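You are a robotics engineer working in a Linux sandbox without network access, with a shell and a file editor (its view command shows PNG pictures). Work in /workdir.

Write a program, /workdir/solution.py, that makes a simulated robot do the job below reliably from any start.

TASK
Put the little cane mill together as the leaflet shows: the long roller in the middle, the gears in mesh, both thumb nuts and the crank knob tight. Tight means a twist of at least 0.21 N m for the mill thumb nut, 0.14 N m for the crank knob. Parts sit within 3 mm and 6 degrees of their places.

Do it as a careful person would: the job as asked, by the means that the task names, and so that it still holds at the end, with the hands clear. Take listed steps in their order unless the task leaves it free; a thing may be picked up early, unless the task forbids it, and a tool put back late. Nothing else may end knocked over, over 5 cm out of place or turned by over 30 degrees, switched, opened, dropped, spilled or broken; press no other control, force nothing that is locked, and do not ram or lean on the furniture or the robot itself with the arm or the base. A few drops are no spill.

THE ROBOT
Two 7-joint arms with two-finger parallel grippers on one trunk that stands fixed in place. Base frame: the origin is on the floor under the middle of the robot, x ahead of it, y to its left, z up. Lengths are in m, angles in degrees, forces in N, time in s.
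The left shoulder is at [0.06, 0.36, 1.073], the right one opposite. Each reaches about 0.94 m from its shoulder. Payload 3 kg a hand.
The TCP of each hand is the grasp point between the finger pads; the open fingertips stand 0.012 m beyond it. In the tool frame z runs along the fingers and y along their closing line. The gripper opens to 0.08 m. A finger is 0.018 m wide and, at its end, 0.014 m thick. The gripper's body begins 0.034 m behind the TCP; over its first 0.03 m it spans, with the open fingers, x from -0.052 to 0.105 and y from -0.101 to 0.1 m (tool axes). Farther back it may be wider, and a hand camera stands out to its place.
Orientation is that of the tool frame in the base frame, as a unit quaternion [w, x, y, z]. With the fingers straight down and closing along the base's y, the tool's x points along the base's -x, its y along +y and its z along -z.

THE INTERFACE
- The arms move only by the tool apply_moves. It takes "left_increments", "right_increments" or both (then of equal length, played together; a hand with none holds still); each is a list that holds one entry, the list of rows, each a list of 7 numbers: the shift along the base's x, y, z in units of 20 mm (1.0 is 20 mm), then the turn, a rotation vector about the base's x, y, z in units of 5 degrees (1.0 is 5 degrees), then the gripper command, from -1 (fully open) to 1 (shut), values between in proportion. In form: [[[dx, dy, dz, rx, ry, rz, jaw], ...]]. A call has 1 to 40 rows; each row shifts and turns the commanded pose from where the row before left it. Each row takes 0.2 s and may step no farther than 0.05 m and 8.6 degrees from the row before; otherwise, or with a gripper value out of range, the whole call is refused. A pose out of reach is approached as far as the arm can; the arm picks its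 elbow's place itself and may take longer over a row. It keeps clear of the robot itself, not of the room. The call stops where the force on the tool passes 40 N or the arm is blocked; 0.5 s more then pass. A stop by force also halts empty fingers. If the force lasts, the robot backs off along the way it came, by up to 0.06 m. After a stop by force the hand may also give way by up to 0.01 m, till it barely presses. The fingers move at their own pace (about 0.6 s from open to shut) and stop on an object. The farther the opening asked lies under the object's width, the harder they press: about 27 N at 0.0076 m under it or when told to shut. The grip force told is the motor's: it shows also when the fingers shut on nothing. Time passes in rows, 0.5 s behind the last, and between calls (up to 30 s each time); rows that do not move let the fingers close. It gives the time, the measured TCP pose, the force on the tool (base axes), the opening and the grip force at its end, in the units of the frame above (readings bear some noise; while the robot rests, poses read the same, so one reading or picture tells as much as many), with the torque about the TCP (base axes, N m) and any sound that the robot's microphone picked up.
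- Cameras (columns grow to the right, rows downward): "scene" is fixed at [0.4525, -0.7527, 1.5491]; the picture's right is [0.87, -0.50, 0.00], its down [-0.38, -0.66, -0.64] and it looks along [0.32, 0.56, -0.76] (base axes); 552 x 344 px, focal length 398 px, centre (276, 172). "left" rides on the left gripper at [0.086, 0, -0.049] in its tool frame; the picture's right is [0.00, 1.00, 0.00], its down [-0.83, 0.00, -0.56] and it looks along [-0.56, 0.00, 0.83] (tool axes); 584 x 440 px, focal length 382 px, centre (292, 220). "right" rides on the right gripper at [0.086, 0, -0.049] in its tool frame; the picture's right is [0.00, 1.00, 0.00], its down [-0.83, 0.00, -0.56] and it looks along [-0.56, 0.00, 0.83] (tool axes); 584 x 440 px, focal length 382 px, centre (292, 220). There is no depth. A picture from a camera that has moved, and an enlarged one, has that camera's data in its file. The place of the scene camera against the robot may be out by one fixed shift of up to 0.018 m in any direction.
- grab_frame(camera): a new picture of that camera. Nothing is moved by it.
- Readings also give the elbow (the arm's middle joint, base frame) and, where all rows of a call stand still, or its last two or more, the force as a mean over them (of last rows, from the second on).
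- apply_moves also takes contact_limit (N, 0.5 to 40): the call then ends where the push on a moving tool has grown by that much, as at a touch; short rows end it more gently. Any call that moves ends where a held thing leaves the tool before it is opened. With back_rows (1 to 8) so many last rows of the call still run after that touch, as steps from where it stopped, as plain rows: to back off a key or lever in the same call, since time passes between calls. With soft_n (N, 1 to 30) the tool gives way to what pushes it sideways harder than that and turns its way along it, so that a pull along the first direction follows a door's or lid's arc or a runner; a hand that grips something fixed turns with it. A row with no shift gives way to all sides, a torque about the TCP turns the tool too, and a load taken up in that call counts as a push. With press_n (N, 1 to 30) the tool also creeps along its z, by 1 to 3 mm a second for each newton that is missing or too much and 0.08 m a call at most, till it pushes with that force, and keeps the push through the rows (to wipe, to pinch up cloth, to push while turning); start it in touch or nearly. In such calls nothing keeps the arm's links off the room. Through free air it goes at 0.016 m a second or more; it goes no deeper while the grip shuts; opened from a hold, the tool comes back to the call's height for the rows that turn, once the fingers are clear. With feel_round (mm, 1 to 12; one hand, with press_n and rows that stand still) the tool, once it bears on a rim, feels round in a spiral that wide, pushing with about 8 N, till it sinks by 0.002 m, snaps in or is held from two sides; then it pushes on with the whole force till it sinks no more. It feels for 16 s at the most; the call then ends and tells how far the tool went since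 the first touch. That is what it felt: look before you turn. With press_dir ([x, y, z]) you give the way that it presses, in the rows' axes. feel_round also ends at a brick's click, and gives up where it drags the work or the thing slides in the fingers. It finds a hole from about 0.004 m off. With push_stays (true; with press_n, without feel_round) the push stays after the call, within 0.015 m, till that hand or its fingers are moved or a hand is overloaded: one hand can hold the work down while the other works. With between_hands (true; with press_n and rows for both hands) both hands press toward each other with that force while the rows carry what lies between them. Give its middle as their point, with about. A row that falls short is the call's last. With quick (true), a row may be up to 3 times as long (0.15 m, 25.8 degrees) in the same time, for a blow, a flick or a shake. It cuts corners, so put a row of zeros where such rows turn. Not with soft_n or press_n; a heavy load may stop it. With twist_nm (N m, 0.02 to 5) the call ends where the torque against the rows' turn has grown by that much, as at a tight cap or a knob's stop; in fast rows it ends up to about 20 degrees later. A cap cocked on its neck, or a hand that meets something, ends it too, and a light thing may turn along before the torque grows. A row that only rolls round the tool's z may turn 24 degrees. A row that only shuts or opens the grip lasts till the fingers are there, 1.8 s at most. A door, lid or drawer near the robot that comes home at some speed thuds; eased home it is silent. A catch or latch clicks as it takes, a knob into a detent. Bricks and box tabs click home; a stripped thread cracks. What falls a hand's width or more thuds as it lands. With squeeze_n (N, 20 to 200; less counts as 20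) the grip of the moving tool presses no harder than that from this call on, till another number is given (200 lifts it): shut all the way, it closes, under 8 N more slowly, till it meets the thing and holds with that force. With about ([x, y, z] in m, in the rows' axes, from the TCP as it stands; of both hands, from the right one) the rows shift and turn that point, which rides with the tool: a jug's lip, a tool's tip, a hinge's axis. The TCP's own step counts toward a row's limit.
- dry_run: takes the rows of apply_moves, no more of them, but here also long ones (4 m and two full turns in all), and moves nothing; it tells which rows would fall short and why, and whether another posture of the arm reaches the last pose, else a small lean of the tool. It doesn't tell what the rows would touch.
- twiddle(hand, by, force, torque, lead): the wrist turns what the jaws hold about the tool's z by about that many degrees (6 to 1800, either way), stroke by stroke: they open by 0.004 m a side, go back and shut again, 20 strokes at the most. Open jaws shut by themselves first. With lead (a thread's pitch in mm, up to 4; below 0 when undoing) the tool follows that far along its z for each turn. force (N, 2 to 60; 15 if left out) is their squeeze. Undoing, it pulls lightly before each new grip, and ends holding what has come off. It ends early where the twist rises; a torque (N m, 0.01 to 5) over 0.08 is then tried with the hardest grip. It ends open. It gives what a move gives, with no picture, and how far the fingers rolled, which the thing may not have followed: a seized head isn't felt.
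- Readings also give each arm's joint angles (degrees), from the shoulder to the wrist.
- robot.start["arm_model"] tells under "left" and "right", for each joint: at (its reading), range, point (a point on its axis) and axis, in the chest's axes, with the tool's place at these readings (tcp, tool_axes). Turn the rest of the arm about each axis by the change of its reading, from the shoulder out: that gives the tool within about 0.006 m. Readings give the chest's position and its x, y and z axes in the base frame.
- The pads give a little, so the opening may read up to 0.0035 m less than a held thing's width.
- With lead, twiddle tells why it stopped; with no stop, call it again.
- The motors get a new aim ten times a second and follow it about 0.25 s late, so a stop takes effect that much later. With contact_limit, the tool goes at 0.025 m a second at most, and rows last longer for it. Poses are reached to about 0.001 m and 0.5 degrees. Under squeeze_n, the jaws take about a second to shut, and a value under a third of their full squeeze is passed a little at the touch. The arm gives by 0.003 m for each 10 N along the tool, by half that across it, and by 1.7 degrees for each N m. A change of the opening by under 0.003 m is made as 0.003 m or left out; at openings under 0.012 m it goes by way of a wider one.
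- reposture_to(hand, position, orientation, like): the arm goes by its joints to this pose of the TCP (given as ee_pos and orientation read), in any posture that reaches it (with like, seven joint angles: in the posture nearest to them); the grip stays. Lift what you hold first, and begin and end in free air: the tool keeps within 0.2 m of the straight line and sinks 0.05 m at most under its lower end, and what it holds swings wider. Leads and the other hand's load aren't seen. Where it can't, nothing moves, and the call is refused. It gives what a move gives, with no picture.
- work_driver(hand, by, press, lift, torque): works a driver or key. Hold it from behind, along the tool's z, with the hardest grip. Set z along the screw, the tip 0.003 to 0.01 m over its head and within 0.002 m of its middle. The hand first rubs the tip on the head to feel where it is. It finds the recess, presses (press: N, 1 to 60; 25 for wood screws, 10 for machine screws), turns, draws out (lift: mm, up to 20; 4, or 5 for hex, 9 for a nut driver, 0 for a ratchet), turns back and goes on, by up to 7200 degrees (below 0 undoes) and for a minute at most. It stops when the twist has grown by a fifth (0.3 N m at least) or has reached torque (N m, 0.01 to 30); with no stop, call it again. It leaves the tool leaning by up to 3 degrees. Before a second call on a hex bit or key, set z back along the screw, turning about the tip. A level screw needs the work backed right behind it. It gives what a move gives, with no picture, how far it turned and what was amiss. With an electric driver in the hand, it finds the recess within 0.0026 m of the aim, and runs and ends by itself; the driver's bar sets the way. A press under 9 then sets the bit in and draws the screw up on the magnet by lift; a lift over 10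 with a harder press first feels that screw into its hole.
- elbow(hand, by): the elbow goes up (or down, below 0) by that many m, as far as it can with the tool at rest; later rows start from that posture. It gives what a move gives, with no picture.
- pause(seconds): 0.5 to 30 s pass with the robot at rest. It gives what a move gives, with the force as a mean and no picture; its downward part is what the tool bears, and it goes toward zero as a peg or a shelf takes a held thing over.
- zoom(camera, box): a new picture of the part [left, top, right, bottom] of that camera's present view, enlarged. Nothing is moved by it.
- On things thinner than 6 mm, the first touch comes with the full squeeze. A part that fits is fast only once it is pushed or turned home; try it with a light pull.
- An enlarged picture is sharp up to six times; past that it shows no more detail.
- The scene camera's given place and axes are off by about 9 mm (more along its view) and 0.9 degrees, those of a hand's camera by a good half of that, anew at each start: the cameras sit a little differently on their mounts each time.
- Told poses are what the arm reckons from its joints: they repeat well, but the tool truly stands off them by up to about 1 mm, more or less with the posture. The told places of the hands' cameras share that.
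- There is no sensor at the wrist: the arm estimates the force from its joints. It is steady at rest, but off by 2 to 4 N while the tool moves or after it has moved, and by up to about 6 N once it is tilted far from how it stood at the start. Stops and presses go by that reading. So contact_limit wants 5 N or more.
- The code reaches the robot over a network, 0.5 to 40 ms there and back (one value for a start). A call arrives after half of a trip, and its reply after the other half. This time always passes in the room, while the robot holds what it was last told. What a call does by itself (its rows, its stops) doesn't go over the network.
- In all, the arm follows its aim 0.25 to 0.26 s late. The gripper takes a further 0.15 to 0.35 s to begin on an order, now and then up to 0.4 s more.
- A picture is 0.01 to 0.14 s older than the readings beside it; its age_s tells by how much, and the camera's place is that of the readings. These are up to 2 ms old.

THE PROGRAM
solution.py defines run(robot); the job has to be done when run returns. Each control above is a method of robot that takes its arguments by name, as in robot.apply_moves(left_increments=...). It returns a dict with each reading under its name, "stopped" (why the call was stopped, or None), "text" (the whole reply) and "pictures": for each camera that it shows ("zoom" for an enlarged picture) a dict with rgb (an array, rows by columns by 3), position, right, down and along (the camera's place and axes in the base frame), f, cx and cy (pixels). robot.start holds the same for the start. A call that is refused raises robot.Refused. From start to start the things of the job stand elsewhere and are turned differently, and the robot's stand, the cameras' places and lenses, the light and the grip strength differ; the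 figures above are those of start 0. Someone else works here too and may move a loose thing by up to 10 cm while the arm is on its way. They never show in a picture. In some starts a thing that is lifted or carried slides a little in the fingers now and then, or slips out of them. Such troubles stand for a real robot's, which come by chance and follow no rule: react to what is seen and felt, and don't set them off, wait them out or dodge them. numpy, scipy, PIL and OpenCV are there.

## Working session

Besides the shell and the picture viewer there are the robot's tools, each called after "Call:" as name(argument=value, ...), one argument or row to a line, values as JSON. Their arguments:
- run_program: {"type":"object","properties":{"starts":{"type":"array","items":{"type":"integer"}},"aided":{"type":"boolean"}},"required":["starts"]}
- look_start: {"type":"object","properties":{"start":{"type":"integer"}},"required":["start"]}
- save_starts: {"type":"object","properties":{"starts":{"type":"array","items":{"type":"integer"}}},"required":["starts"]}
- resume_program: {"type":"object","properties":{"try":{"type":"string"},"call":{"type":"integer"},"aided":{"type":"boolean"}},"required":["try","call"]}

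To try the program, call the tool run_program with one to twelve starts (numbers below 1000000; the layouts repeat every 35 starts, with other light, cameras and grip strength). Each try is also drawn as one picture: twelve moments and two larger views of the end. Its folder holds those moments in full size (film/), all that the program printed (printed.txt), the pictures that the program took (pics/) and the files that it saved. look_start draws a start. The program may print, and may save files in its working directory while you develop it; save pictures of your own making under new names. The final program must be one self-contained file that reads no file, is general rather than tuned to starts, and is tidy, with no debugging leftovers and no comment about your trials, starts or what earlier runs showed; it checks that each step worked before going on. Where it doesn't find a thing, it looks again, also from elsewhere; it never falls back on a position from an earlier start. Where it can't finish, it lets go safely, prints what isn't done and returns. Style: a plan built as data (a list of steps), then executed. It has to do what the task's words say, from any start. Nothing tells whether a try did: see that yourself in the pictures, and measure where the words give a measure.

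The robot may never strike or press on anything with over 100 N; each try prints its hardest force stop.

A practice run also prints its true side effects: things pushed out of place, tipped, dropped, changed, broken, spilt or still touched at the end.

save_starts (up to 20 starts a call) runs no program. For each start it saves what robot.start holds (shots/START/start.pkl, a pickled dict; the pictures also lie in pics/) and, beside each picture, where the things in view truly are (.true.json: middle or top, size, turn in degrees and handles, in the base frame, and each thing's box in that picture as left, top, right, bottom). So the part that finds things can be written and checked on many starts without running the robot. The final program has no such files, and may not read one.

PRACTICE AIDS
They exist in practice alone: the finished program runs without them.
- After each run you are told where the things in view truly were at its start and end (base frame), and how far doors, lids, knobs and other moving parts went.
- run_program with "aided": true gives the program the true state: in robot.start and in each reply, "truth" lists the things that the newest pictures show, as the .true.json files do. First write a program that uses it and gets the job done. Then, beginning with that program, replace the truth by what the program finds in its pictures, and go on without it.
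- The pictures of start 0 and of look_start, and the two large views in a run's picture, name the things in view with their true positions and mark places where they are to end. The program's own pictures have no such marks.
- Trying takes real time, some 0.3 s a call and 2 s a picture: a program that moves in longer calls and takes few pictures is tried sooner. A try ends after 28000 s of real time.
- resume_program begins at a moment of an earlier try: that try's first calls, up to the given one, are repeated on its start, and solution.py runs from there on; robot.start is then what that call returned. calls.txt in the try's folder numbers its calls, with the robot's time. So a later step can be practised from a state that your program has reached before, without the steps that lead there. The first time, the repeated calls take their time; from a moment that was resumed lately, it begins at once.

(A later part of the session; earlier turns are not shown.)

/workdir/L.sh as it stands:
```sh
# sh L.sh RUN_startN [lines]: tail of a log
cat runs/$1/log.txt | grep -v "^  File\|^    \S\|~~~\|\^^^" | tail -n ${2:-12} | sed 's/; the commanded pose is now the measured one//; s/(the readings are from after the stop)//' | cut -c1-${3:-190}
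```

```bash
cd /workdir && grep -n "" runs/052_start40/log.txt | grep -v "  File\|:    \S\|~~~" | cut -c1-170 | awk -F: '$1>150' | head -120
```

```text
151: 443  705.0 STEP 12 fit the top plate at +0 mm, 110 mm up real 766
152: 448  709.6    fit refit base 0.55 d [-0.6 -1.4 -0.3] [ 0.2 -0.2  1.5] [667.6 -123.2 729.0 y49.6 l0.3]
153: 453  717.2    fit <genexpr> top plate 0.92 d [ 0.  -0.3  0.4] [0. 0. 0.] [748.4 -432.4 741.6 y-86.3 l0.0]
154: 458  722.8    grip w 39.8 F 35 [750.9 -465.1 756.0 y-86 t0] J 1 53 -12 88 14 41 70
155: 463  731.1    fit gauge top plate 0.89 d [0.2 0.5 0.2] [-0.3  0.3  0.2] [667.5 -123.2 910.7 y49.6 l0.7]
156: 463  731.1    fit gauge top plate 0.89 d [0.2 0.5 0.2] [-0.3  0.3  0.2] [667.5 -123.2 910.7 y49.6 l0.7]
157: 463  731.1    in hand [32.7  0.1  3.8] w 39.8
158: 468  741.3    lower short 4.3 dxy [0.7 0.6] dF [-1.8 -1.1  4. ] [689.6 -98.6 857.5 y49 t0]
159: 471  743.7    fit check top plate 0.90 d [0.6 1.2 1.6] [ 0.2  0.2 -0.6] [667.1 -122.8 840.6 y48.7 l0.2]
160: 471  743.7 STEP 13 fit the bush at -42 mm, 110 mm up real 789
161: 477  756.4    fit refit base 0.49 d [-0.2  2.3 -1. ] [ 0.1 -0.1 -0.4] [666.0 -122.6 728.1 y49.2 l0.1]
162: 478  756.4    fit sight_closely top plate 0.99 d [-0.2 -0.6  0.1] [-0. -0.  0.] [666.5 -122.7 838.4 y49.0 l0.0]
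163: 483  762.9    fit <genexpr> bush 0.99 d [ 0.9 -1.5 -0.5] [-0. -0.  0.] [807.0 162.8 732.6 y-16.1 l0.0]
164: 488  767.9    grip w 24.9 F 35 [807.5 162.8 757.5 y-16 t10] J 8 62 9 72 -11 37 4
165: 493  774.7    fit gauge bush 0.94 d [-0.2  0.  -0.1] [ 0.  -0.1 -0. ] [639.1 -154.3 884.8 y-10.5 l0.0]
166: 493  774.7    fit gauge bush 0.94 d [-0.2  0.  -0.1] [ 0.  -0.1 -0. ] [639.1 -154.3 884.8 y-10.5 l0.0]
167: 493  774.7    in hand [ 1.9 -0.2  6.8] w 24.9
168: 495  781.0    lower short 0.4 dxy [0.6 0.1] dF [0.9 1.4 1.2] [640.4 -154.4 863.8 y-11 t10]
169: 498  783.9    fit check bush 0.99 d [0.7 0.1 0.5] [-0.   0.1  0. ] [639.8 -154.5 838.9 y-10.5 l0.1]
170: 498  783.9 STEP 14 fit the bush at +42 mm, 110 mm up real 811
171: 502  789.6    fit refit base 0.61 d [ 0.3 -1.5 -0.1] [ 0.1  0.2 -0.1] [666.9 -123.6 728.0 y49.1 l0.2]
172: 503  789.6    fit sight_closely top plate 1.00 d [-0.1 -0.  -0. ] [0. 0. 0.] [667.4 -123.5 837.9 y48.9 l0.0]
173: 508  795.6    fit <genexpr> bush 0.99 d [ 0.1 -1.7  0.1] [-0. -0.  0.] [780.8 85.8 732.8 y-14.8 l0.0]
174: 513  800.5    grip w 24.6 F 35 [780.5 85.3 757.2 y-15 t10] J 15 61 8 73 -12 36 13
175: 518  806.8    fit gauge bush 0.94 d [ 0.1 -0.8 -0.1] [ 0.1  0.  -0. ] [694.2 -92.0 884.4 y-71.1 l0.3]
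176: 518  806.8    fit gauge bush 0.94 d [ 0.2 -0.8 -0.1] [ 0.1  0.  -0. ] [694.2 -92.0 884.3 y-71.1 l0.3]
177: 518  806.8    in hand [ 0.8 -0.2  6.4] w 24.6
178: 520  812.9    lower short 0.9 dxy [0.4 0.2] dF [ 0.2 -0.2  1. ] [695.4 -91.2 863.2 y-71 t10]
179: 523  815.8    fit check bush 0.99 d [0.4 0.5 1. ] [-0.   0.2  0. ] [695.4 -91.9 838.9 y-71.1 l0.2]
180: 523  815.8 STEP 15 fit the bush at +0 mm, 110 mm up real 831
181: 528  822.5    fit refit base 0.49 d [ 0.5 -0.3  0.4] [0.2 0.1 0. ] [667.5 -123.3 728.3 y49.1 l0.2]
182: 529  822.5    fit sight_closely top plate 0.98 d [0.1 0.  0. ] [-0. -0.  0.] [667.9 -123.4 838.2 y48.9 l0.0]
183: 534  828.8    fit <genexpr> bush 0.98 d [ 1.2 -1.1 -0.8] [-0. -0.  0.] [719.9 234.3 732.9 y-16.6 l0.0]
184: 539  834.0    grip w 24.2 F 35 [719.7 234.1 759.0 y-17 t20] J 4 46 6 110 -10 5 -0
185: 543  840.0    fit gauge bush 0.82 d [-0.2 -0.4 -0.1] [-0. -0. -0.] [667.6 -123.9 909.0 y4.3 l0.2]
186: 543  840.0    fit gauge bush 0.82 d [-0.2 -0.4 -0.1] [-0. -0. -0.] [667.6 -123.9 909.0 y4.3 l0.2]
187: 543  840.0    in hand [ 2.9 -0.1  7.7] w 24.2
188: 547  848.7    lower short 0.4 dxy [-0.3 -0.4] dF [-0.1 -0.4  2.4] [667.7 -123.7 864.8 y4 t20]
189: 550  851.4    fit check bush 0.97 d [-0.3 -0.4  0.4] [ 0.   0.1 -0. ] [667.6 -123.9 838.6 y4.2 l0.1]
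190: 550  851.4 STEP 16 fit the thumb nut at -100 mm, 128 mm up real 853
191: 555  860.8    fit refit base 0.63 d [-0.1  1.2  2.1] [ 0.4  0.1 -0.6] [666.8 -122.8 730.2 y48.5 l0.4]
192: 556  860.8    fit sight_closely base 1.00 d [ 0.1  0.7 -0. ] [ 0.  0. -0.] [667.4 -123.5 729.8 y48.5 l0.0]
193: 561  866.0    fit <genexpr> thumb nut 0.98 d [ 0.3 -0.  -0.4] [ 0. -0. -0.] [658.6 -353.0 733.6 y-0.0 l0.0]
194: 566  871.5    grip w 29.3 F 35 [659.0 -353.1 748.1 y-0 t0] J -2 40 2 114 -3 26 3
195: 570  876.3    fit gauge thumb nut 0.98 d [-0.  -0.2  0.2] [-0.1 -0.   0. ] [601.2 -199.0 877.7 y18.7 l0.4]
196: 570  876.3    fit gauge thumb nut 0.98 d [-0.  -0.2  0.2] [-0.1 -0.   0. ] [601.2 -199.0 877.7 y18.7 l0.4]
197: 570  876.3    in hand [ 0.4 -0.1  0.4] w 29.3
198: 574  881.9    lower short -0.4 dxy [-0.1  0.1] dF [-0.9  0.9  2.6] [601.5 -198.2 871.8 y18 t0]
199: 577  884.3    fit check thumb nut 0.97 d [-0.1  0.3 -0.8] [ 0.1 -0.  -0. ] [601.0 -198.2 857.0 y18.5 l0.1]
200: 577  884.3 STEP 17 tighten the thumb nut at -100 mm real 872
201: 582  888.3    fit locate thumb nut 0.97 d [-0.5 -0.1 -1. ] [ 0. -0. -0.] [601.1 -198.4 857.4 y18.5 l0.0]
202: 586  961.9    ! twiddle {'hand': 'right', 'by': 900.0, 'lead': 1.25, 'force': 4, 'torque': 0.07}  stops so far: 2, the hardest at 40 N | fingers rolled: 590.0 | stro
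203: 591  965.8    fit locate thumb nut 0.95 d [-0.5  0.3 -2.4] [-0.  0.  0.] [601.0 -198.1 855.4 y18.5 l0.0]
204: 595 1035.5    ! twiddle {'hand': 'right', 'by': 900.0, 'lead': 1.25, 'force': 4, 'torque': 0.07}  stops so far: 2, the hardest at 40 N | fingers rolled: 350.0 | stro
205: 602 1040.5    fit locate thumb nut 0.95 d [-0.5 -0.1 -1.6] [-0.  0. -0.] [601.1 -198.5 854.1 y18.5 l0.0]
206: 606 1105.7    ! twiddle {'hand': 'right', 'by': 900.0, 'lead': 1.25, 'force': 4, 'torque': 0.07}  stops so far: 2, the hardest at 40 N | fingers rolled: 591.0 | stro
207: 613 1111.3    fit locate thumb nut 0.94 d [-0.6  0.2 -2.2] [-0.  0.  0.] [600.9 -198.2 852.3 y18.5 l0.0]
208: 617 1184.3    ! twiddle {'hand': 'right', 'by': 900.0, 'lead': 1.25, 'force': 4, 'torque': 0.07}  stops so far: 2, the hardest at 40 N | fingers rolled: 408.0 | stro
209: 624 1190.0    fit locate thumb nut 0.88 d [-0.5 -0.1 -1.9] [-0.  0. -0.] [601.1 -198.4 850.8 y18.5 l0.0]
210: 626 1228.9    ! twiddle {'hand': 'right', 'by': 516.6592542346498, 'lead': 1.25, 'force': 4, 'torque': 0.07} the twist at the wrist rose to the torque asked for stop
211: 631 1232.6    fit locate thumb nut 0.89 d [-0.7  0.1 -1.2] [-0.  0. -0.] [600.8 -198.4 850.0 y18.5 l0.0]
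212: 638 1240.5    stroke 72..60 [600.4 -199.2 865.4 y59 t0] T 0.21 ()
213: 644 1247.2    stroke 67..55 [600.2 -199.0 865.4 y55 t0] T 0.16 ()
214: 650 1253.7    stroke 62..50 [600.3 -198.8 865.6 y50 t0] T 0.10 ()
215: 656 1260.2    stroke 57..45 [600.5 -198.7 864.7 y45 t1] T 0.04 ()
216: 662 1266.6    stroke 52..40 [600.8 -198.4 865.0 y40 t0] T 0.33 ()
217: 666 1271.3    stroke 47..35 [600.9 -198.4 865.2 y35 t0] T 0.42 ()
218: 672 1278.3    stroke 72..60 [600.7 -198.6 865.3 y60 t0] T 0.37 ()
219: 678 1284.7    stroke 67..55 [600.9 -198.2 865.2 y55 t0] T 0.30 ()
220: 682 1289.6    stroke 62..50 [600.8 -198.4 865.3 y50 t0] T 0.27 ()
221: 686 1294.8    stroke 57..45 [600.7 -198.5 865.4 y45 t0] T 0.23 ()
222: 692 1301.2    stroke 52..40 [600.8 -198.4 865.5 y39 t0] T 0.10 ()
223: 696 1305.8    stroke 47..35 [601.0 -198.2 865.6 y35 t0] T 0.12 ()
224: 701 1311.7    stroke 72..60 [600.7 -198.0 864.5 y59 t0] T 0.53 ()
225: 705 1316.9    stroke 67..55 [600.6 -198.3 864.6 y54 t0] T 0.36 ()
226: 711 1323.2    stroke 62..50 [601.0 -198.4 865.3 y50 t0] T 0.27 ()
227: 717 1329.6    stroke 57..45 [600.8 -198.2 865.5 y45 t0] T 0.23 ()
228: 721 1334.5    stroke 52..40 [600.7 -198.3 865.5 y40 t0] T 0.13 ()
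229: 727 1340.6    stroke 47..35 [600.6 -197.9 865.5 y35 t0] T 0.07 ()
230: 728 1341.8 STEP 18 fit the thumb nut at +100 mm, 128 mm up real 1243
231: 733 1347.2    fit refit base 0.57 d [-0.3  0.6 -0.6] [0.3 0.1 0.5] [667.1 -123.5 730.0 y49.0 l0.3]
232: 734 1347.2    fit sight_closely base 0.86 d [-0.2  0.3 -0. ] [-0. -0.  0.] [667.5 -123.5 729.6 y49.0 l0.0]
233: 739 1353.4    fit <genexpr> thumb nut 0.98 d [ 0.1 -0.3 -0.2] [ 0. -0.  0.] [663.9 -438.0 733.9 y0.0 l0.0]
234: 744 1358.8    grip w 29.3 F 35 [663.7 -439.1 748.6 y0 t0] J 3 42 -10 111 14 28 -17
235: 749 1365.6    fit gauge thumb nut 0.97 d [-0.  -1.1  0. ] [-0.7 -0.1 -0. ] [733.9 -49.1 877.3 y19.1 l0.3]
236: 749 1365.6    fit gauge thumb nut 0.97 d [-0.  -1.1  0. ] [-0.7 -0.1 -0. ] [733.9 -49.1 877.3 y19.1 l0.3]
237: 749 1365.6    in hand [-0.1 -0.   0.7] w 29.3
238: 753 1371.2    lower short -0.1 dxy [-0.  -0.2] dF [-1.3  1.6  0.7] [732.9 -48.2 872.2 y19 t0]
239: 756 1373.8    fit check thumb nut 0.99 d [ 0.   0.1 -0.4] [ 0.1 -0.   0. ] [733.1 -47.9 857.2 y19.1 l0.1]
240: 756 1373.8 STEP 19 tighten the thumb nut at +100 mm real 1259
241: 760 1377.5    fit locate thumb nut 0.99 d [-0.4  0.5 -0.3] [-0. -0.  0.] [732.8 -47.8 857.5 y19.1 l0.0]
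242: 764 1458.0    ! twiddle {'hand': 'right', 'by': 900.0, 'lead': 1.25, 'force': 4, 'torque': 0.07}  stops so far: 2, the hardest at 40 N | fingers rolled: 577.0 | stro
243: 771 1464.4    fit locate thumb nut 0.99 d [-0.1  0.2 -2. ] [-0.  0.  0.] [733.2 -48.0 855.3 y19.1 l0.0]
244: 775 1529.2    ! twiddle {'hand': 'right', 'by': 900.0, 'lead': 1.25, 'force': 4, 'torque': 0.07}  stops so far: 2, the hardest at 40 N | fingers rolled: 412.0 | stro
245: 782 1535.9    fit locate thumb nut 0.98 d [-0.2  0.2 -1.1] [-0.  0.  0.] [733.1 -48.1 854.0 y19.1 l0.0]
246: 786 1598.4    ! twiddle {'hand': 'right', 'by': 900.0, 'lead': 1.25, 'force': 4, 'torque': 0.07}  stops so far: 2, the hardest at 40 N | fingers rolled: 581.0 | stro
247: 793 1603.6    fit locate thumb nut 0.95 d [-0.4  0.3 -1.8] [-0.  0.  0.] [732.9 -48.0 852.0 y19.1 l0.0]
248: 797 1675.8    ! twiddle {'hand': 'right', 'by': 866.7838224071215, 'lead': 1.25, 'force': 4, 'torque': 0.07}  stops so far: 2, the hardest at 40 N | fingers rolled: 
249: 804 1682.1    fit locate thumb nut 0.93 d [-0.2  0.4 -1.1] [-0.  0.  0.] [733.0 -47.9 850.8 y19.1 l0.0]
250: 808 1710.7    ! twiddle {'hand': 'right', 'by': 504.441772996145, 'lead': 1.25, 'force': 4, 'torque': 0.07} the twist at the wrist rose to the torque asked for stops
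251: 815 1717.4    fit locate thumb nut 0.92 d [-0.6  0.5 -0.6] [-0.  0.  0.] [732.6 -47.9 850.0 y19.1 l0.0]
252: 822 1725.5    stroke 90..78 [732.6 -48.0 865.4 y78 t0] T 0.15 ()
253: 828 1731.8    stroke 85..73 [732.5 -48.1 864.6 y73 t0] T 0.28 ()
254: 832 1736.9    stroke 80..68 [732.6 -47.9 864.2 y68 t0] T 0.40 ()
255: 836 1741.8    stroke 75..63 [732.5 -48.1 864.5 y63 t0] T 0.38 ()
256: 842 1748.6    stroke 70..58 [732.5 -48.0 865.7 y58 t0] T 0.34 ()
257: 848 1754.9    stroke 65..53 [732.5 -47.6 864.3 y53 t0] T 0.32 ()
258: 854 1761.5    stroke 90..78 [733.0 -47.2 864.9 y78 t0] T 0.17 ()
259: 860 1768.2    stroke 85..73 [732.0 -48.0 865.1 y73 t0] T 0.11 ()
260: 866 1774.3    stroke 80..68 [732.5 -48.5 865.3 y68 t0] T 0.02 ()
261: 872 1780.5    stroke 75..63 [732.3 -47.4 864.5 y63 t0] T 0.40 ()
262: 878 1787.1    stroke 70..58 [732.2 -47.2 865.9 y58 t0] T 0.43 ()
263: 884 1793.5    stroke 65..53 [731.8 -47.9 865.3 y53 t1] T 0.30 ()
264: 885 1794.6 STEP 20 fit the gear at -42 mm, 128 mm up real 1559
265: 891 1806.8    fit refit base 0.57 d [-0.4  0.3 -1.8] [ 0.3  0.1 -0.3] [666.7 -123.6 728.0 y48.7 l0.3]
266: 892 1806.8    turned short roller 0.34 [638.0 -155.3 749.8 y-42.3 l0.0] was [639.7 -155.5 750.0 y-56.3 l0.0]
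267: 892 1806.8 TROUBLE fit the gear at -42 mm, 128 mm up: the roller's square is not to be seen
268: 907 1834.5    fit refit base 0.55 d [ 0.3  0.6 -0.8] [-0.1 -0.3  0.2] [667.3 -121.7 728.8 y49.2 l0.3]
269: 908 1834.5    turned short roller 0.25 [638.6 -152.4 750.3 y0.3 l0.0] was [639.3 -153.9 750.6 y-55.8 l0.0]
270: 908 1834.5 TROUBLE fit the gear at -42 mm, 128 mm up: the roller's square is not to be seen
```

```bash
cd /workdir && cat src/d_hand.py
```

```text
# ---------------------------------------------------------------- the hands

FINGERS_DOWN = np.diag([-1.0, 1.0, -1.0])
WIDEST = 0.08
HAND_BOXES = np.array([
    ((-24, -102, -100), (24, 102, -34)), ((70, -16, -85), (109, 16, -45)), ((20, -8, -100), (80, 8, -66)),
    ((-53, -17, -90), (-20, 17, -42)), ((-45, -45, -210), (45, 45, -98))]) * MM
WRIST_REACH = 0.703
WRIST_MIDDLE = -45  # the middle of the last joint's range


def tool_axes(yaw, tilt=0.0):
    """Fingers down; at yaw 0 the camera is on the robot's side, and tilt swings the tips away from it."""
    return turn('z', yaw) @ turn('y', -tilt) @ FINGERS_DOWN


def finger_boxes(width):
    half = width / 2 / MM
    one = [((-9, half, -6), (9, half + 14, 12)), ((-10.5, half, -34), (10.5, half + 26, -6))]
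    other = [((low[0], -high[1], low[2]), (high[0], -low[1], high[2])) for low, high in one]
    return np.array(one + other) * MM


def corners(boxes):
    return np.array([corner for box in boxes for corner in itertools.product(*box.T)])


def clearance(tool, width, points):
    """The least distance from the hand at this pose to the points; without a width, its fingers don't count."""
    local = apply(inverse(tool), points)
    local = local[np.abs(local).max(1) < 0.25][:, None]
    boxes = HAND_BOXES if width is None else np.vstack([HAND_BOXES, finger_boxes(width)])
    outside = np.maximum(boxes[:, 0] - local, local - boxes[:, 1])
    distance = np.linalg.norm(np.maximum(outside, 0), axis=2) + np.minimum(outside.max(2), 0)
    return float(distance.min(initial=0.1))


class Slip(Trouble):
    """A part has left the fingers."""

    def __init__(self, thing):
        super().__init__(f'the {thing.shape.name} slipped out of the fingers')
        self.place = thing.middle


class Hand:
    """One arm with its gripper and its camera."""

    def __init__(self, robot, name):
        self.robot, self.name = robot, name
        self.side = 1 if name == 'left' else -1
        self.shoulder = np.array(robot.start['chest position']) + robot.start['arm_model'][name]['point'][0]
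        self.strength = 20.0
        self.read(robot.start)
        self.aim, self.opening = self.pose, WIDEST
        self.mount = np.eye(4)
        self.lens = inverse(self.pose) @ View(robot.start['pictures'][name]).told
        self.sensor = View(robot.start['pictures'][name])
        self.held, self.held_width = None, 0.0

    def read(self, reply):
        w, *xyz = reply[self.name + '_orientation']
        self.pose = frame(reply[self.name + '_ee_pos'], Rotation.from_quat([*xyz, w]).as_matrix())
        self.force = np.array(reply[self.name + '_ft_force'])
        self.torque = np.array(reply[self.name + '_ft_torque'])
        self.width = reply[self.name + '_width']
        self.joints = reply[self.name + '_joint angles']
        self.strength = max(self.strength, reply[self.name + '_finger_force'])

    @property
    def position(self):
        return self.pose[:3, 3]

    @property
    def load(self):
        """The held part where it is now."""
        return Thing(self.held.shape, self.pose @ self.held.pose)

    @property
    def blockers(self):
        return [Thing(Shape('fingers', [ring(1, 0)], boxes=finger_boxes(self.width) / MM), self.pose)]

    @property
    def bulk(self):
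        """Points all over the hand and its load, in the tool's frame."""
        own = Shape('hand', [ring(1, 0)], boxes=np.vstack([HAND_BOXES[:-1], finger_boxes(self.width)]) / MM).hull
        return np.vstack([own, self.held.hull]) if self.held else own

    def stretch(self, tool):
        """How far the wrist would be from the shoulder."""
        axis = tool[:3, 2]
        span = tool[:3, 3] - 0.207 * axis - self.shoulder
        along = span @ axis
        return float(np.hypot(along, np.linalg.norm(span - along * axis) - 0.088))

    def swing_and_yaw(self, tool):
        """An orientation as a lean and then a yaw, the yaw counted within the last joint's range."""
        axis = np.cross(-UP, tool[:3, 2])
        swing = unit(axis) * np.arctan2(np.linalg.norm(axis), -tool[2, 2])
        yaw = yaw_of(Rotation.from_rotvec(-swing).as_matrix() @ tool[:3, :3] @ FINGERS_DOWN)
        middle = self.middle_yaw(tool)
        return turn('z', -yaw) @ swing, middle + wrap(yaw - middle)

    def middle_yaw(self, tool):
        span = tool[:3, 3] - 0.207 * tool[:3, 2] - self.shoulder
        return float(np.degrees(np.arctan2(span[1], span[0]))) + WRIST_MIDDLE * self.side

    def strain(self, tool):
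        """0 for an easy pose, 1 or more for one beyond the arm's reach or the wrist's range."""
        twist = abs(self.swing_and_yaw(tool)[1] - self.middle_yaw(tool))
        return max(0.0, 1 + (self.stretch(tool) - WRIST_REACH) / 0.04, 1 + (twist - 158) / 48)

    def stations(self, start, end, pace, spin):
        """Poses from start to end, a row apart, eased at both ends if the way is long."""
        (swing0, yaw0), (swing1, yaw1) = self.swing_and_yaw(start), self.swing_and_yaw(end)
        shift = end[:3, 3] - start[:3, 3]
        angle = np.hypot(np.degrees(np.linalg.norm(swing1 - swing0)), yaw1 - yaw0)
        rows = max(1, int(np.ceil(max(np.linalg.norm(shift) / pace, angle / spin))))
        weights = np.ones(rows) if rows < 2 or pace < 0.01 else np.r_[0.5, np.ones(rows - 1), 0.5]
        return [frame(start[:3, 3] + s * shift, turn('z', yaw0 + s * (yaw1 - yaw0))
                      @ Rotation.from_rotvec(swing0 + s * (swing1 - swing0)).as_matrix() @ FINGERS_DOWN)
                for s in np.cumsum(weights) / weights.sum()]

    def rows(self, poses):
        """The increments that lead through these poses, as an argument for the robot."""
        rows = [[*((b[:3, 3] - a[:3, 3]) / 0.02),
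                 *(Rotation.from_matrix(b[:3, :3] @ a[:3, :3].T).as_rotvec(degrees=True) / 5),
                 1 - 2 * self.opening / WIDEST] for a, b in zip([self.aim, *poses], poses)]
        return {self.name + '_increments': [np.array(rows).tolist()]}

    def can_reach(self, *waypoints):
        """Asks the robot whether the arm would get through these poses."""
        poses = [self.aim]
        for waypoint in waypoints:
            poses += self.stations(poses[-1], waypoint, 0.3, 45)
        return 'fall short' not in self.robot.dry_run(**self.rows(poses[1:]))['text']

    def play(self, poses, **options):
        """Sends the hand through these poses, one a row. Returns why it stopped, or None."""
        for begin in range(0, len(poses), 40):
            way = poses[begin:begin + 40]
            reply = self.robot.apply_moves(**self.rows(way), **options)
            self.aim = way[-1]
            self.take_note(reply)
            if reply['stopped']:
                return reply['stopped']
        return None

    def is_at(self, pose):
        off = inverse(pose) @ self.pose
        return np.linalg.norm(off[:3, 3]) < 0.015 and Rotation.from_matrix(off[:3, :3]).magnitude() < 0.06

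    def take_note(self, reply):
        self.read(reply)
        if reply['stopped'] or not self.is_at(self.aim):
            self.aim = self.pose
        if self.held and ('left the tool' in (reply['stopped'] or '') or self.width < self.held_width - 0.006):
            lost, self.held = self.load, None
            raise Slip(lost)

    def go(self, *waypoints, pace=0.04, spin=8.0, **options):
        poses = [self.aim]
        for waypoint in waypoints:
            if not np.allclose(poses[-1], waypoint, atol=1e-5):
                poses += self.stations(poses[-1], waypoint, pace, spin)
        return self.play(poses[1:], **options)

    def move(self, *waypoints, **options):
        """A move through free air, which has to arrive."""
        if self.go(*waypoints, **options) or not self.is_at(waypoints[-1]):
            raise Trouble(f'the {self.name} hand did not get where it was sent')

    def home_in(self, *waypoints, **options):
        """A move that also takes out what the arm sags or lags at its end."""
        self.move(*waypoints, **options)
        goal = waypoints[-1]
        for _ in range(2):
            if np.linalg.norm((goal[:3, 3] - self.position) * [1, 1, 0.5]) > 0.3 * MM:
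                self.aim = self.pose
                self.play([goal])

    def unwind(self, goal):
        """Goes to the goal by the joints, into the posture in which the arm began."""
        *xyz, w = Rotation.from_matrix(goal[:3, :3]).as_quat().tolist()
        reply = self.robot.reposture_to(hand=self.name, position=goal[:3, 3].tolist(), orientation=[w, *xyz],
                                        like=list(self.robot.start[self.name + '_joint angles']))
        self.aim = goal
        self.take_note(reply)

    def rise(self, height, **options):
        self.move(shifted(self.aim, height * UP), **options)

    def roll_to(self, yaw, spin=22, **options):
        """Turns the upright hand about its own axis, in the long rows that a pure roll may take."""
        angle = yaw - self.swing_and_yaw(self.aim)[1]
        shares = np.linspace(0, 1, 2 + int(abs(angle) / spin))[1:]
        return self.play([self.aim @ flat(0, 0, 0, -share * angle) for share in shares], **options)

    def twiddle(self, degrees, pitch):
        """Spins what is between the fingers down its thread, with a light grip. Returns whether it met a stop."""
        reply = self.robot.twiddle(hand=self.name, by=float(degrees), lead=pitch, force=4, torque=0.07)
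        self.read(reply)
        self.aim, self.opening = self.pose, self.width
        self.roll_to(self.swing_and_yaw(self.aim)[1] - 0.5 * self.side * (self.joints[-1] - WRIST_MIDDLE))
        return 'twist' in (reply['stopped'] or '')

    def jaws(self, opening):
        self.opening = float(np.clip(opening, 0, WIDEST))
        self.play([self.aim])

    def closes_on(self, width):
        """Shuts the fingers. Returns whether they met something of this width."""
        self.jaws(0)
        return -0.0045 < self.width - width < 0.0015

    def hold(self, thing):
        """Takes note of the part on which the fingers have shut."""
        self.held, self.held_width = Thing(thing.shape, inverse(self.pose) @ thing.pose), self.width

    def feel_round(self):
        """Presses the load down and feels in a spiral for the way in."""
        self.play([self.aim] * 3, press_n=10, press_dir=[0, 0, -1], feel_round=3)
        self.aim = self.pose

    def let_go(self, opening):
        """Takes the strain off the arm, so that it doesn't spring, and opens the fingers."""
        self.held = None
        if np.linalg.norm(self.position - self.aim[:3, 3]) > 0.5 * MM:
            self.play([self.pose])
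        self.jaws(opening)

    def camera_at(self, tool):
        self.sensor.pose = tool @ self.lens @ self.mount
        return self.sensor

    def look(self, points=None, margin=0.004, most=5.0):
        """A picture, enlarged round the points if there are any."""
        box = None
        if points is not None:
            pixels, size = self.camera_at(self.pose).project(points), self.sensor.size
            border = margin * self.sensor.scale(points)
            low, high = np.clip(pixels.min(0) - border, 0, size), np.clip(pixels.max(0) + border, 0, size)
            half = size / 2 * max(((high - low) / size).max(), 1 / most)
            middle = np.clip((low + high) / 2, half, size - half)
            box = [int(round(v)) for v in (*(middle - half), *(middle + half))] if half[0] < 0.46 * size[0] else None
        reply = self.robot.zoom(camera=self.name, box=box) if box else self.robot.grab_frame(camera=self.name)
        picture = dict(next(iter(reply['pictures'].values())), position=(self.pose @ self.lens)[:3, 3])
        return View(picture, self.mount, self.blockers)

    def facing(self, point, yaw, tilt, distance):
        """The tool pose that puts the point in the middle of the picture at that distance."""
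        axes = tool_axes(yaw, tilt)
        return frame(point - axes @ apply(self.lens, distance * UP), axes)
```

```bash
cd /workdir && sed -n 45,150p runs/052_start40/log.txt | grep -v "^  File\|^    \S\|~~~" | sed 's/; the commanded pose is now the measured one//; s/(the readings are from after the stop)//' | cut -c1-200; ls runs/052_start40 runs/052_start40/film | head -40
```

```text
 196  255.0    fit gauge bush 0.96 d [-0.1  0.2  0.1] [ 0.1 -0.   0. ] [666.3 -123.2 769.1 y4.4 l0.2]
 196  255.0    fit gauge bush 0.96 d [-0.1  0.2  0.1] [ 0.1 -0.   0. ] [666.3 -123.2 769.1 y4.4 l0.2]
 196  255.0    in hand [ 0.8 -0.   6.2] w 25.1
 200  261.2    lower short -0.1 dxy [0.6 0. ] dF [ 0.7 -0.8  1.2] [667.0 -123.5 773.0 y4 t10]
 203  264.1    fit check bush 0.99 d [0.1 1.  0. ] [ 0.  -0.1  0. ] [666.8 -122.5 748.9 y3.9 l0.1]
 203  264.1 STEP 6 fit the bush at +42 mm, 20 mm up real 370
 208  270.8    fit refit base 0.61 d [ 1.7 -1.1 -1.5] [-0.1 -0.1 -0.1] [668.5 -123.1 727.2 y49.1 l0.1]
 209  270.8    fit sight_closely base 0.96 d [ 0.2 -0.2 -0. ] [-0. -0.  0.] [668.5 -123.3 727.4 y49.1 l0.0]
 212  276.0    fit <genexpr> bush 0.98 d [ 0.8 -1.5  0.1] [ 0. -0.  0.] [779.6 234.6 733.3 y-15.1 l0.0]
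 217  281.0    grip w 24.2 F 35 [779.7 235.0 758.2 y-15 t10] J 8 54 2 88 -1 28 -5
 221  287.2    fit gauge bush 0.95 d [-0.1  0.2 -3.1] [-0.   0.4 -0. ] [695.6 -91.3 764.0 y4.3 l0.5]
 221  287.2    fit gauge bush 0.95 d [-0.1  0.2 -3.1] [-0.   0.4 -0. ] [695.6 -91.3 764.0 y4.3 l0.5]
 221  287.2    in hand [ 1.9 -0.2  9.9] w 24.2
 225  291.9    lower short 11.2 dxy [ 0.3 -0.6] dF [ 0.4 -1.1  1.9] [696.4 -91.9 786.7 y4 t11]
 226  299.7    feel nd): it sank and bears again, or is held from two sides  tool went since the first touch: [-0.0021, 0.0011, -0.0104]
 227  301.3    lower short 0.8 dxy [-1.2  0. ] dF [ 0.4 -0.1 -0.5] [694.9 -91.3 776.3 y4 t11]
 230  304.2    fit check bush 0.99 d [-1.  -0.2  1.2] [-0.  -0.1  0. ] [695.1 -91.8 748.5 y3.8 l0.1]
 230  304.2 STEP 7 fit the short roller at -42 mm, 22 mm up real 398
 235  310.0    fit refit base 0.67 d [-1.3  1.7  1.8] [-0.1 -0.  -0. ] [666.3 -123.0 729.0 y49.0 l0.1]
 236  310.0    fit sight_closely bush 0.99 d [-0.1 -0.3  0.1] [-0.  0. -0.] [639.0 -154.9 749.1 y-71.0 l0.0]
 241  315.7    fit <genexpr> short roller 0.88 d [-0.3 -2.   1.1] [ 0. -0. -1.] [860.9 235.1 734.9 y0.3 l0.0]
 246  320.8    grip w 9.5 F 35 [861.2 234.6 856.4 y0 t18] J 11 55 -2 72 -2 36 12
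 251  328.3    fit gauge short roller 0.80 d [ 0.4 -0.7 -0.4] [-0.1  0.3  0.7] [637.3 -154.3 775.9 y-55.4 l0.8]
 251  328.3    fit gauge short roller 0.78 d [ 0.1 -0.8 -0.3] [ 0.1 -0.8  0. ] [638.8 -155.7 775.9 y-56.1 l0.4]
 251  328.3    in hand [11.5 -0.2 35. ] w 9.5
 255  335.0    lower short -0.4 dxy [ 0.4 -0.1] dF [-0.6 -0.5  3.4] [639.5 -154.9 872.6 y-57 t18]
 258  337.7    fit check short roller 0.92 d [ 0.   0.4 -0.7] [ 0.  -0.3 -0.6] [639.7 -155.1 750.4 y-56.6 l0.3]
 258  337.7 STEP 8 fit the short roller at +42 mm, 22 mm up real 418
 263  342.9    fit refit base 0.75 d [-0.  -0.2  0.9] [ 0.5  0.3 -0.9] [665.5 -122.6 730.1 y48.1 l0.6]
 264  342.9    fit sight_closely bush 0.98 d [ 0.1 -0.   0.2] [-0.  0. -0.] [694.1 -91.6 749.8 y2.8 l0.0]
 269  347.7    fit <genexpr> short roller 0.87 d [-0.5 -2.2  0.8] [ 0.  -0.   0.1] [861.3 149.4 734.3 y0.3 l0.0]
 274  352.6    grip w 9.5 F 35 [861.4 149.7 855.6 y0 t24] J 19 57 -6 70 -4 30 20
 279  359.3    fit gauge short roller 0.87 d [0.1 0.  0.3] [ 0.  -0.5 -0. ] [694.8 -93.9 778.5 y-26.9 l0.6]
 279  359.3    fit gauge short roller 0.87 d [0.1 0.  0.3] [ 0.  -0.5 -0. ] [694.8 -93.9 778.5 y-26.9 l0.6]
 279  359.3    in hand [14.3 -0.3 33. ] w 9.5
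 283  366.1    lower short -0.5 dxy [ 0.2 -0.5] dF [-0.4 -0.6  2.8] [694.4 -91.9 872.2 y-27 t23]
 286  369.3    fit check short roller 0.83 d [ 1.6 -0.6 -1. ] [-0.  -0.4  0.2] [695.8 -93.2 750.7 y-26.6 l0.4]
 286  369.3 STEP 9 fit the long roller at +0 mm, 22 mm up real 441
 291  373.8    fit refit base 0.75 d [-0.4 -0.8 -1.1] [ 0.8 -0.1  0.6] [665.9 -123.1 728.8 y48.7 l0.8]
 292  373.8    fit sight_closely bush 0.98 d [-0.2  0.4 -0.1] [ 0.  0. -0.] [666.1 -123.1 748.6 y3.5 l0.0]
 297  378.9    fit <genexpr> long roller 0.89 d [-2.9 -1.1  2.3] [ 0.  -0.  -1.3] [861.3 64.5 734.0 y-0.7 l0.0]
 301  383.4    grip w 9.5 F 35 [861.5 64.1 859.4 y-1 t30] J 28 62 -10 63 -7 28 29
 303  388.6    short of [666.1 -123.5 902.0 y-41 t30] strain 0.00 from [861.9 64.0 891.7 y-1 t30] at [668.8 -126.3 922.1 y-41 t32] [32. 40.  7. 95. -8. 14.  3.] ['carry_out', '__call__', 'travel', '_h
 303  388.6 TROUBLE fit the long roller at +0 mm, 22 mm up: the left hand did not get where it was sent
 306  392.4    set down left from [666.5 -124.2 961.8 y-41 t30] to [864.2 65.6 731.7 y-29.4 l0.0] [864.2 65.2 857.1 y-30 t30] 0.016
 307  396.3    ! apply_moves {} stopped in row 16 (left hand): the force on the tool passed its limit at 40 
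 307  396.3    short of [864.2 65.2 883.1 y-30 t30] strain 0.41 from [666.5 -124.2 961.8 y-41 t30] at [864.2 65.9 906.2 y-30 t31] [ 14.  57.   8.  66.  -1.  27. -12.] ['set_down', 'set_down', 'travel'
 307  396.3 TROUBLE fit the long roller at +0 mm, 22 mm up: the left hand did not get where it was sent
 310  400.2    set down left from [864.4 66.1 966.2 y-30 t31] to [864.2 65.6 731.7 y-14.4 l0.0] [864.3 65.2 857.1 y-15 t30] 0.016
 314  403.7    fit gauge long roller 0.45 d [-0.3 -1.1  0.4] [ 0.5  0.2 -1.4] [864.5 64.5 765.3 y-16.0 l0.3]
 314  403.7    fit gauge long roller 0.57 d [3.6 0.5 8.4] [-0.3  1.8  0. ] [864.9 64.3 773.4 y-14.5 l1.5]
 314  403.7    in hand [20.5  0.2 34.8] w 5.1
 315  405.4    lower short 30.5 dxy [ 1.7 -0.2] dF [  1.   -0.8 -28. ] [866.0 65.0 887.6 y-14 t31]
 316  422.6    feel  left tool went since the first touch: [0.0, 0.0017, -0.0006]
 329  446.5    ranked 1 3 -> [('[862.9 66.7 733.4 y1.7 l0.6]', '7.6'), ('[862.9 66.7 733.4 y1.7 l0.6]', '7.6')]
 335  471.5    ranked 2 3 -> [('[860.7 66.5 734.6 y91.9 l0.0]', '14.4'), ('[860.7 66.5 734.6 y1.9 l0.0]', '14.2')]
 335  471.5    found long roller [860.7 66.5 734.6 y91.9 l0.0] real 580
 340  479.9    fit refit base 0.38 d [-1.9  1.   1.8] [-0. -0.  0.] [666.0 -124.3 729.3 y49.4 l0.1]
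 341  479.9    fit sight_closely bush 0.89 d [-0.2 -0.1  0.1] [-0.  0. -0.] [666.2 -124.3 749.3 y4.1 l0.0]
 346  485.1    fit <genexpr> long roller 0.89 d [ 0.7 -1.5 -0. ] [ 0.  -0.  -0.1] [861.4 65.0 734.6 y1.8 l0.0]
 351  490.2    grip w 9.5 F 35 [861.7 65.0 859.1 y2 t24] J 25 65 -7 55 -5 39 29
 356  496.9    fit gauge long roller 0.88 d [-0.6 -0.2  0.6] [-0.4  0.3  0.9] [664.3 -124.7 777.7 y-39.8 l0.7]
 356  496.9    fit gauge long roller 0.84 d [-0.5 -0.3  0.3] [-0.2 -0.5 -0.3] [665.8 -125.5 777.5 y-41.0 l0.9]
 356  496.9    in hand [16.6 -0.3 35.1] w 9.5
 358  500.6    lower short 13.3 dxy [0.5 0. ] dF [ 0.2 -0.1  3. ] [667.4 -124.7 888.4 y-41 t24]
 359  504.6    feel nd): it sank and bears again, or is held from two sides  tool went since the first touch: [0.0005, -0.0017, -0.0132]
 360  506.4    lower short 0.3 dxy [ 0.9 -1.7] dF [ 0.4 -0.2 -0.7] [667.8 -126.4 875.4 y-42 t25]
 363  509.0    fit check long roller 0.85 d [ 2.6  0.3 -0.8] [ 0.  -0.3 -0.2] [668.7 -126.0 750.4 y-40.9 l0.3]
 363  509.0 STEP 10 fit the spacer at -100 mm, 18 mm up real 604
 367  518.0    fit refit base 0.49 d [ 3.2  0.1 -1. ] [ 0.3  0.  -1.2] [668.9 -122.7 728.3 y48.2 l0.3]
 368  518.0    fit sight_closely base 0.87 d [-0.2  0.2 -0. ] [-0. -0.  0.] [669.3 -123.1 728.2 y48.2 l0.0]
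 373  524.1    fit <genexpr> spacer 0.93 d [-0.2 -0.1  0.3] [ 0. -0. -0.] [878.3 -469.2 733.6 y-6.1 l0.0]
 377  528.5    grip w 19.4 F 35 [878.6 -468.8 827.6 y-6 t21] J -5 60 -4 67 7 32 -5
 382  535.1    fit gauge spacer 0.86 d [-0.   0.3  0.5] [-0.3 -0.6 -0. ] [604.3 -198.4 876.9 y18.3 l1.0]
 382  535.1    fit gauge spacer 0.86 d [-0.   0.3  0.5] [-0.3 -0.6 -0. ] [604.3 -198.4 876.9 y18.3 l1.0]
 382  535.1    in hand [ 0.7 -0.2  1.2] w 19.4
 386  539.2    lower short 124.3 dxy [ 0.9 -0.2] dF [ 0.4 -0.8  3.7] [603.7 -197.6 963.9 y18 t20]
 387  556.3    feel  t tool went since the first touch: [0.0004, 0.0054, -0.0031]
 388  557.8    lower short 121.1 dxy [1.3 4.6] dF [ 3.1  0.3 -4.3] [604.1 -192.8 960.7 y18 t21]
 389  574.9    feel  tool went since the first touch: [-0.0004, -0.0028, -0.0007]
 393  577.5    fit gauge spacer 0.89 d [-0.2 -0.1  1.7] [ 0.5 -2.   0.2] [604.8 -195.6 877.4 y18.5 l2.1]
 393  577.5    fit gauge spacer 0.89 d [-0.2 -0.1  1.7] [ 0.5 -2.   0.2] [604.8 -195.6 877.4 y18.5 l2.1]
 393  577.5    in hand [ 0.3 -0.2 -0.4] w 19.1
 397  582.0    lower short 124.6 dxy [ 0.4 -0. ] dF [-1.6  0.9  0.3] [603.4 -197.3 962.5 y18 t18]
 398  599.1    feel  ght tool went since the first touch: [0.002, 0.002, -0.0029]
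 399  600.4    lower short 121.3 dxy [1.9 1.4] dF [ 0.1 -0.1 -5. ] [604.9 -195.9 959.2 y18 t18]
 400  617.3    feel  ght tool went since the first touch: [0.0, -0.0024, -0.0005]
 404  619.9    fit gauge spacer 0.86 d [-0.2  0.1  1.1] [ 0.2 -2.6  0.1] [606.6 -195.3 876.3 y18.2 l2.7]
 404  619.9    fit gauge spacer 0.86 d [-0.2  0.1  1.1] [ 0.2 -2.6  0.1] [606.6 -195.3 876.3 y18.2 l2.7]
 404  619.9    in hand [ 0.2 -0.1 -1.4] w 19.1
 408  624.3    lower short 124.4 dxy [ 0.6 -0.8] dF [ 1.1 -1.2  3.1] [603.7 -198.2 961.2 y18 t15]
 409  641.5    feel   tool went since the first touch: [-0.0015, 0.0016, -0.0025]
 410  642.8    lower short 121.8 dxy [-0.9  1.6] dF [ 1.4  3.1 -5.4] [602.2 -195.8 958.6 y18 t16]
 411  658.9    feel  tool went since the first touch: [-0.0013, -0.0027, -0.0803]
 412  662.7    lower short 1.2 dxy [-1.7 -0.9] dF [-0.8 -0.6  1.6] [601.4 -198.3 838.0 y18 t12]
 415  665.6    fit check spacer 0.93 d [-2.4  0.2  1.5] [ 0.  -0.1  0. ] [600.4 -198.1 747.7 y17.6 l0.1]
 415  665.6 STEP 11 fit the spacer at +100 mm, 18 mm up real 745
 420  671.9    fit refit base 0.86 d [-1.2  2.2  0.9] [ 0.1  0.  -0. ] [666.9 -122.5 729.3 y48.1 l0.1]
 421  671.9    fit sight_closely base 0.94 d [ 0.  0. -0.] [-0. -0.  0.] [667.0 -122.6 729.2 y48.1 l0.0]
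 426  678.4    fit <genexpr> spacer 0.94 d [-0.1 -0.1  0.6] [ 0. -0.  0.] [882.3 -529.1 733.9 y-16.9 l0.0]
 431  683.5    grip w 19.4 F 35 [882.2 -529.1 828.7 y-17 t20] J -9 64 -4 59 2 38 6
 436  690.7    fit gauge spacer 0.85 d [-0.5 -0.  -0.1] [-0.1 -0.2 -0. ] [734.0 -48.2 876.9 y18.4 l0.5]
 436  690.7    fit gauge spacer 0.85 d [-0.5 -0.  -0.1] [-0.1 -0.2 -0. ] [734.0 -48.2 876.9 y18.4 l0.5]
 436  690.7    in hand [ 1.4 -0.   2.6] w 19.4
 440  702.0    lower short 0.6 dxy [-0.2  0.3] dF [-1.3  1.2  5.2] [734.0 -47.7 842.7 y18 t19]
 443  705.0    fit check spacer 0.95 d [-1.   0.2 -0.4] [0.1 0.  0. ] [732.7 -48.2 746.9 y18.4 l0.1]
runs/052_start40:
calls.txt
film
film.png
fits.pkl
log.txt
o0106_1.jpg
o0122_2.jpg
o0137_3.jpg
o0154_4.jpg
o0155_5.jpg
o0160_6.jpg
o0170_7.jpg
o0170_8.jpg
o0177_9.jpg
o0182_10.jpg
o0183_11.jpg
o0188_12.jpg
o0196_13.jpg
o0196_14.jpg
o0203_15.jpg
o0208_16.jpg
o0209_17.jpg
o0212_18.jpg
o0221_19.jpg
o0221_20.jpg
o0230_21.jpg
o0235_22.jpg
o0236_23.jpg
o0241_24.jpg
o0251_25.jpg
o0251_26.jpg
o0258_27.jpg
o0263_28.jpg
o0264_29.jpg
o0269_30.jpg
o0279_31.jpg
o0279_32.jpg
o0286_33.jpg
o0291_34.jpg
```

```bash
cd /workdir && sed -n '299,305p' runs/052_start40/calls.txt | cut -c1-600; ls runs/052_start40/film runs/052_start40/pics | head -30; ls runs/052_start40/ | grep -E "o0(29|3[0-6])"; grep -n "303" runs/052_start40/log.txt | cut -c1-400
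```

```text
299 380.7 s apply_moves
300 382.2 s apply_moves
301 383.4 s apply_moves
302 384.7 s apply_moves
303 388.6 s apply_moves
304 390.6 s apply_moves
305 391.3 s apply_moves
runs/052_start40/film:
00_0s.png
01_44s.png
02_95s.png
03_142s.png
04_236s.png
05_373s.png
06_599s.png
07_795s.png
08_1036s.png
09_1247s.png
10_1676s.png
11_1989s.png

runs/052_start40/pics:
000_left.json
000_left.png
000_right.json
000_right.png
000_scene.json
000_scene.png
004_left.json
004_left.png
009_left.json
009_left.png
014_left.json
014_left.png
019_left.json
019_left.png
023_left.json
o0291_34.jpg
o0292_35.jpg
o0297_36.jpg
o0314_37.jpg
o0314_38.jpg
o0329_39.jpg
o0330_40.jpg
o0331_41.jpg
o0335_42.jpg
o0340_43.jpg
o0341_44.jpg
o0346_45.jpg
o0356_46.jpg
o0356_47.jpg
o0363_48.jpg
o0367_49.jpg
o0368_50.jpg
87: 303  388.6    short of [666.1 -123.5 902.0 y-41 t30] strain 0.00 from [861.9 64.0 891.7 y-1 t30] at [668.8 -126.3 922.1 y-41 t32] [32. 40.  7. 95. -8. 14.  3.] ['carry_out', '__call__', 'travel', '_home', 'home_in'] left joints allow a turn about the tool's z of: [240.0, -160.0]
88: 303  388.6 TROUBLE fit the long roller at +0 mm, 22 mm up: the left hand did not get where it was sent
```

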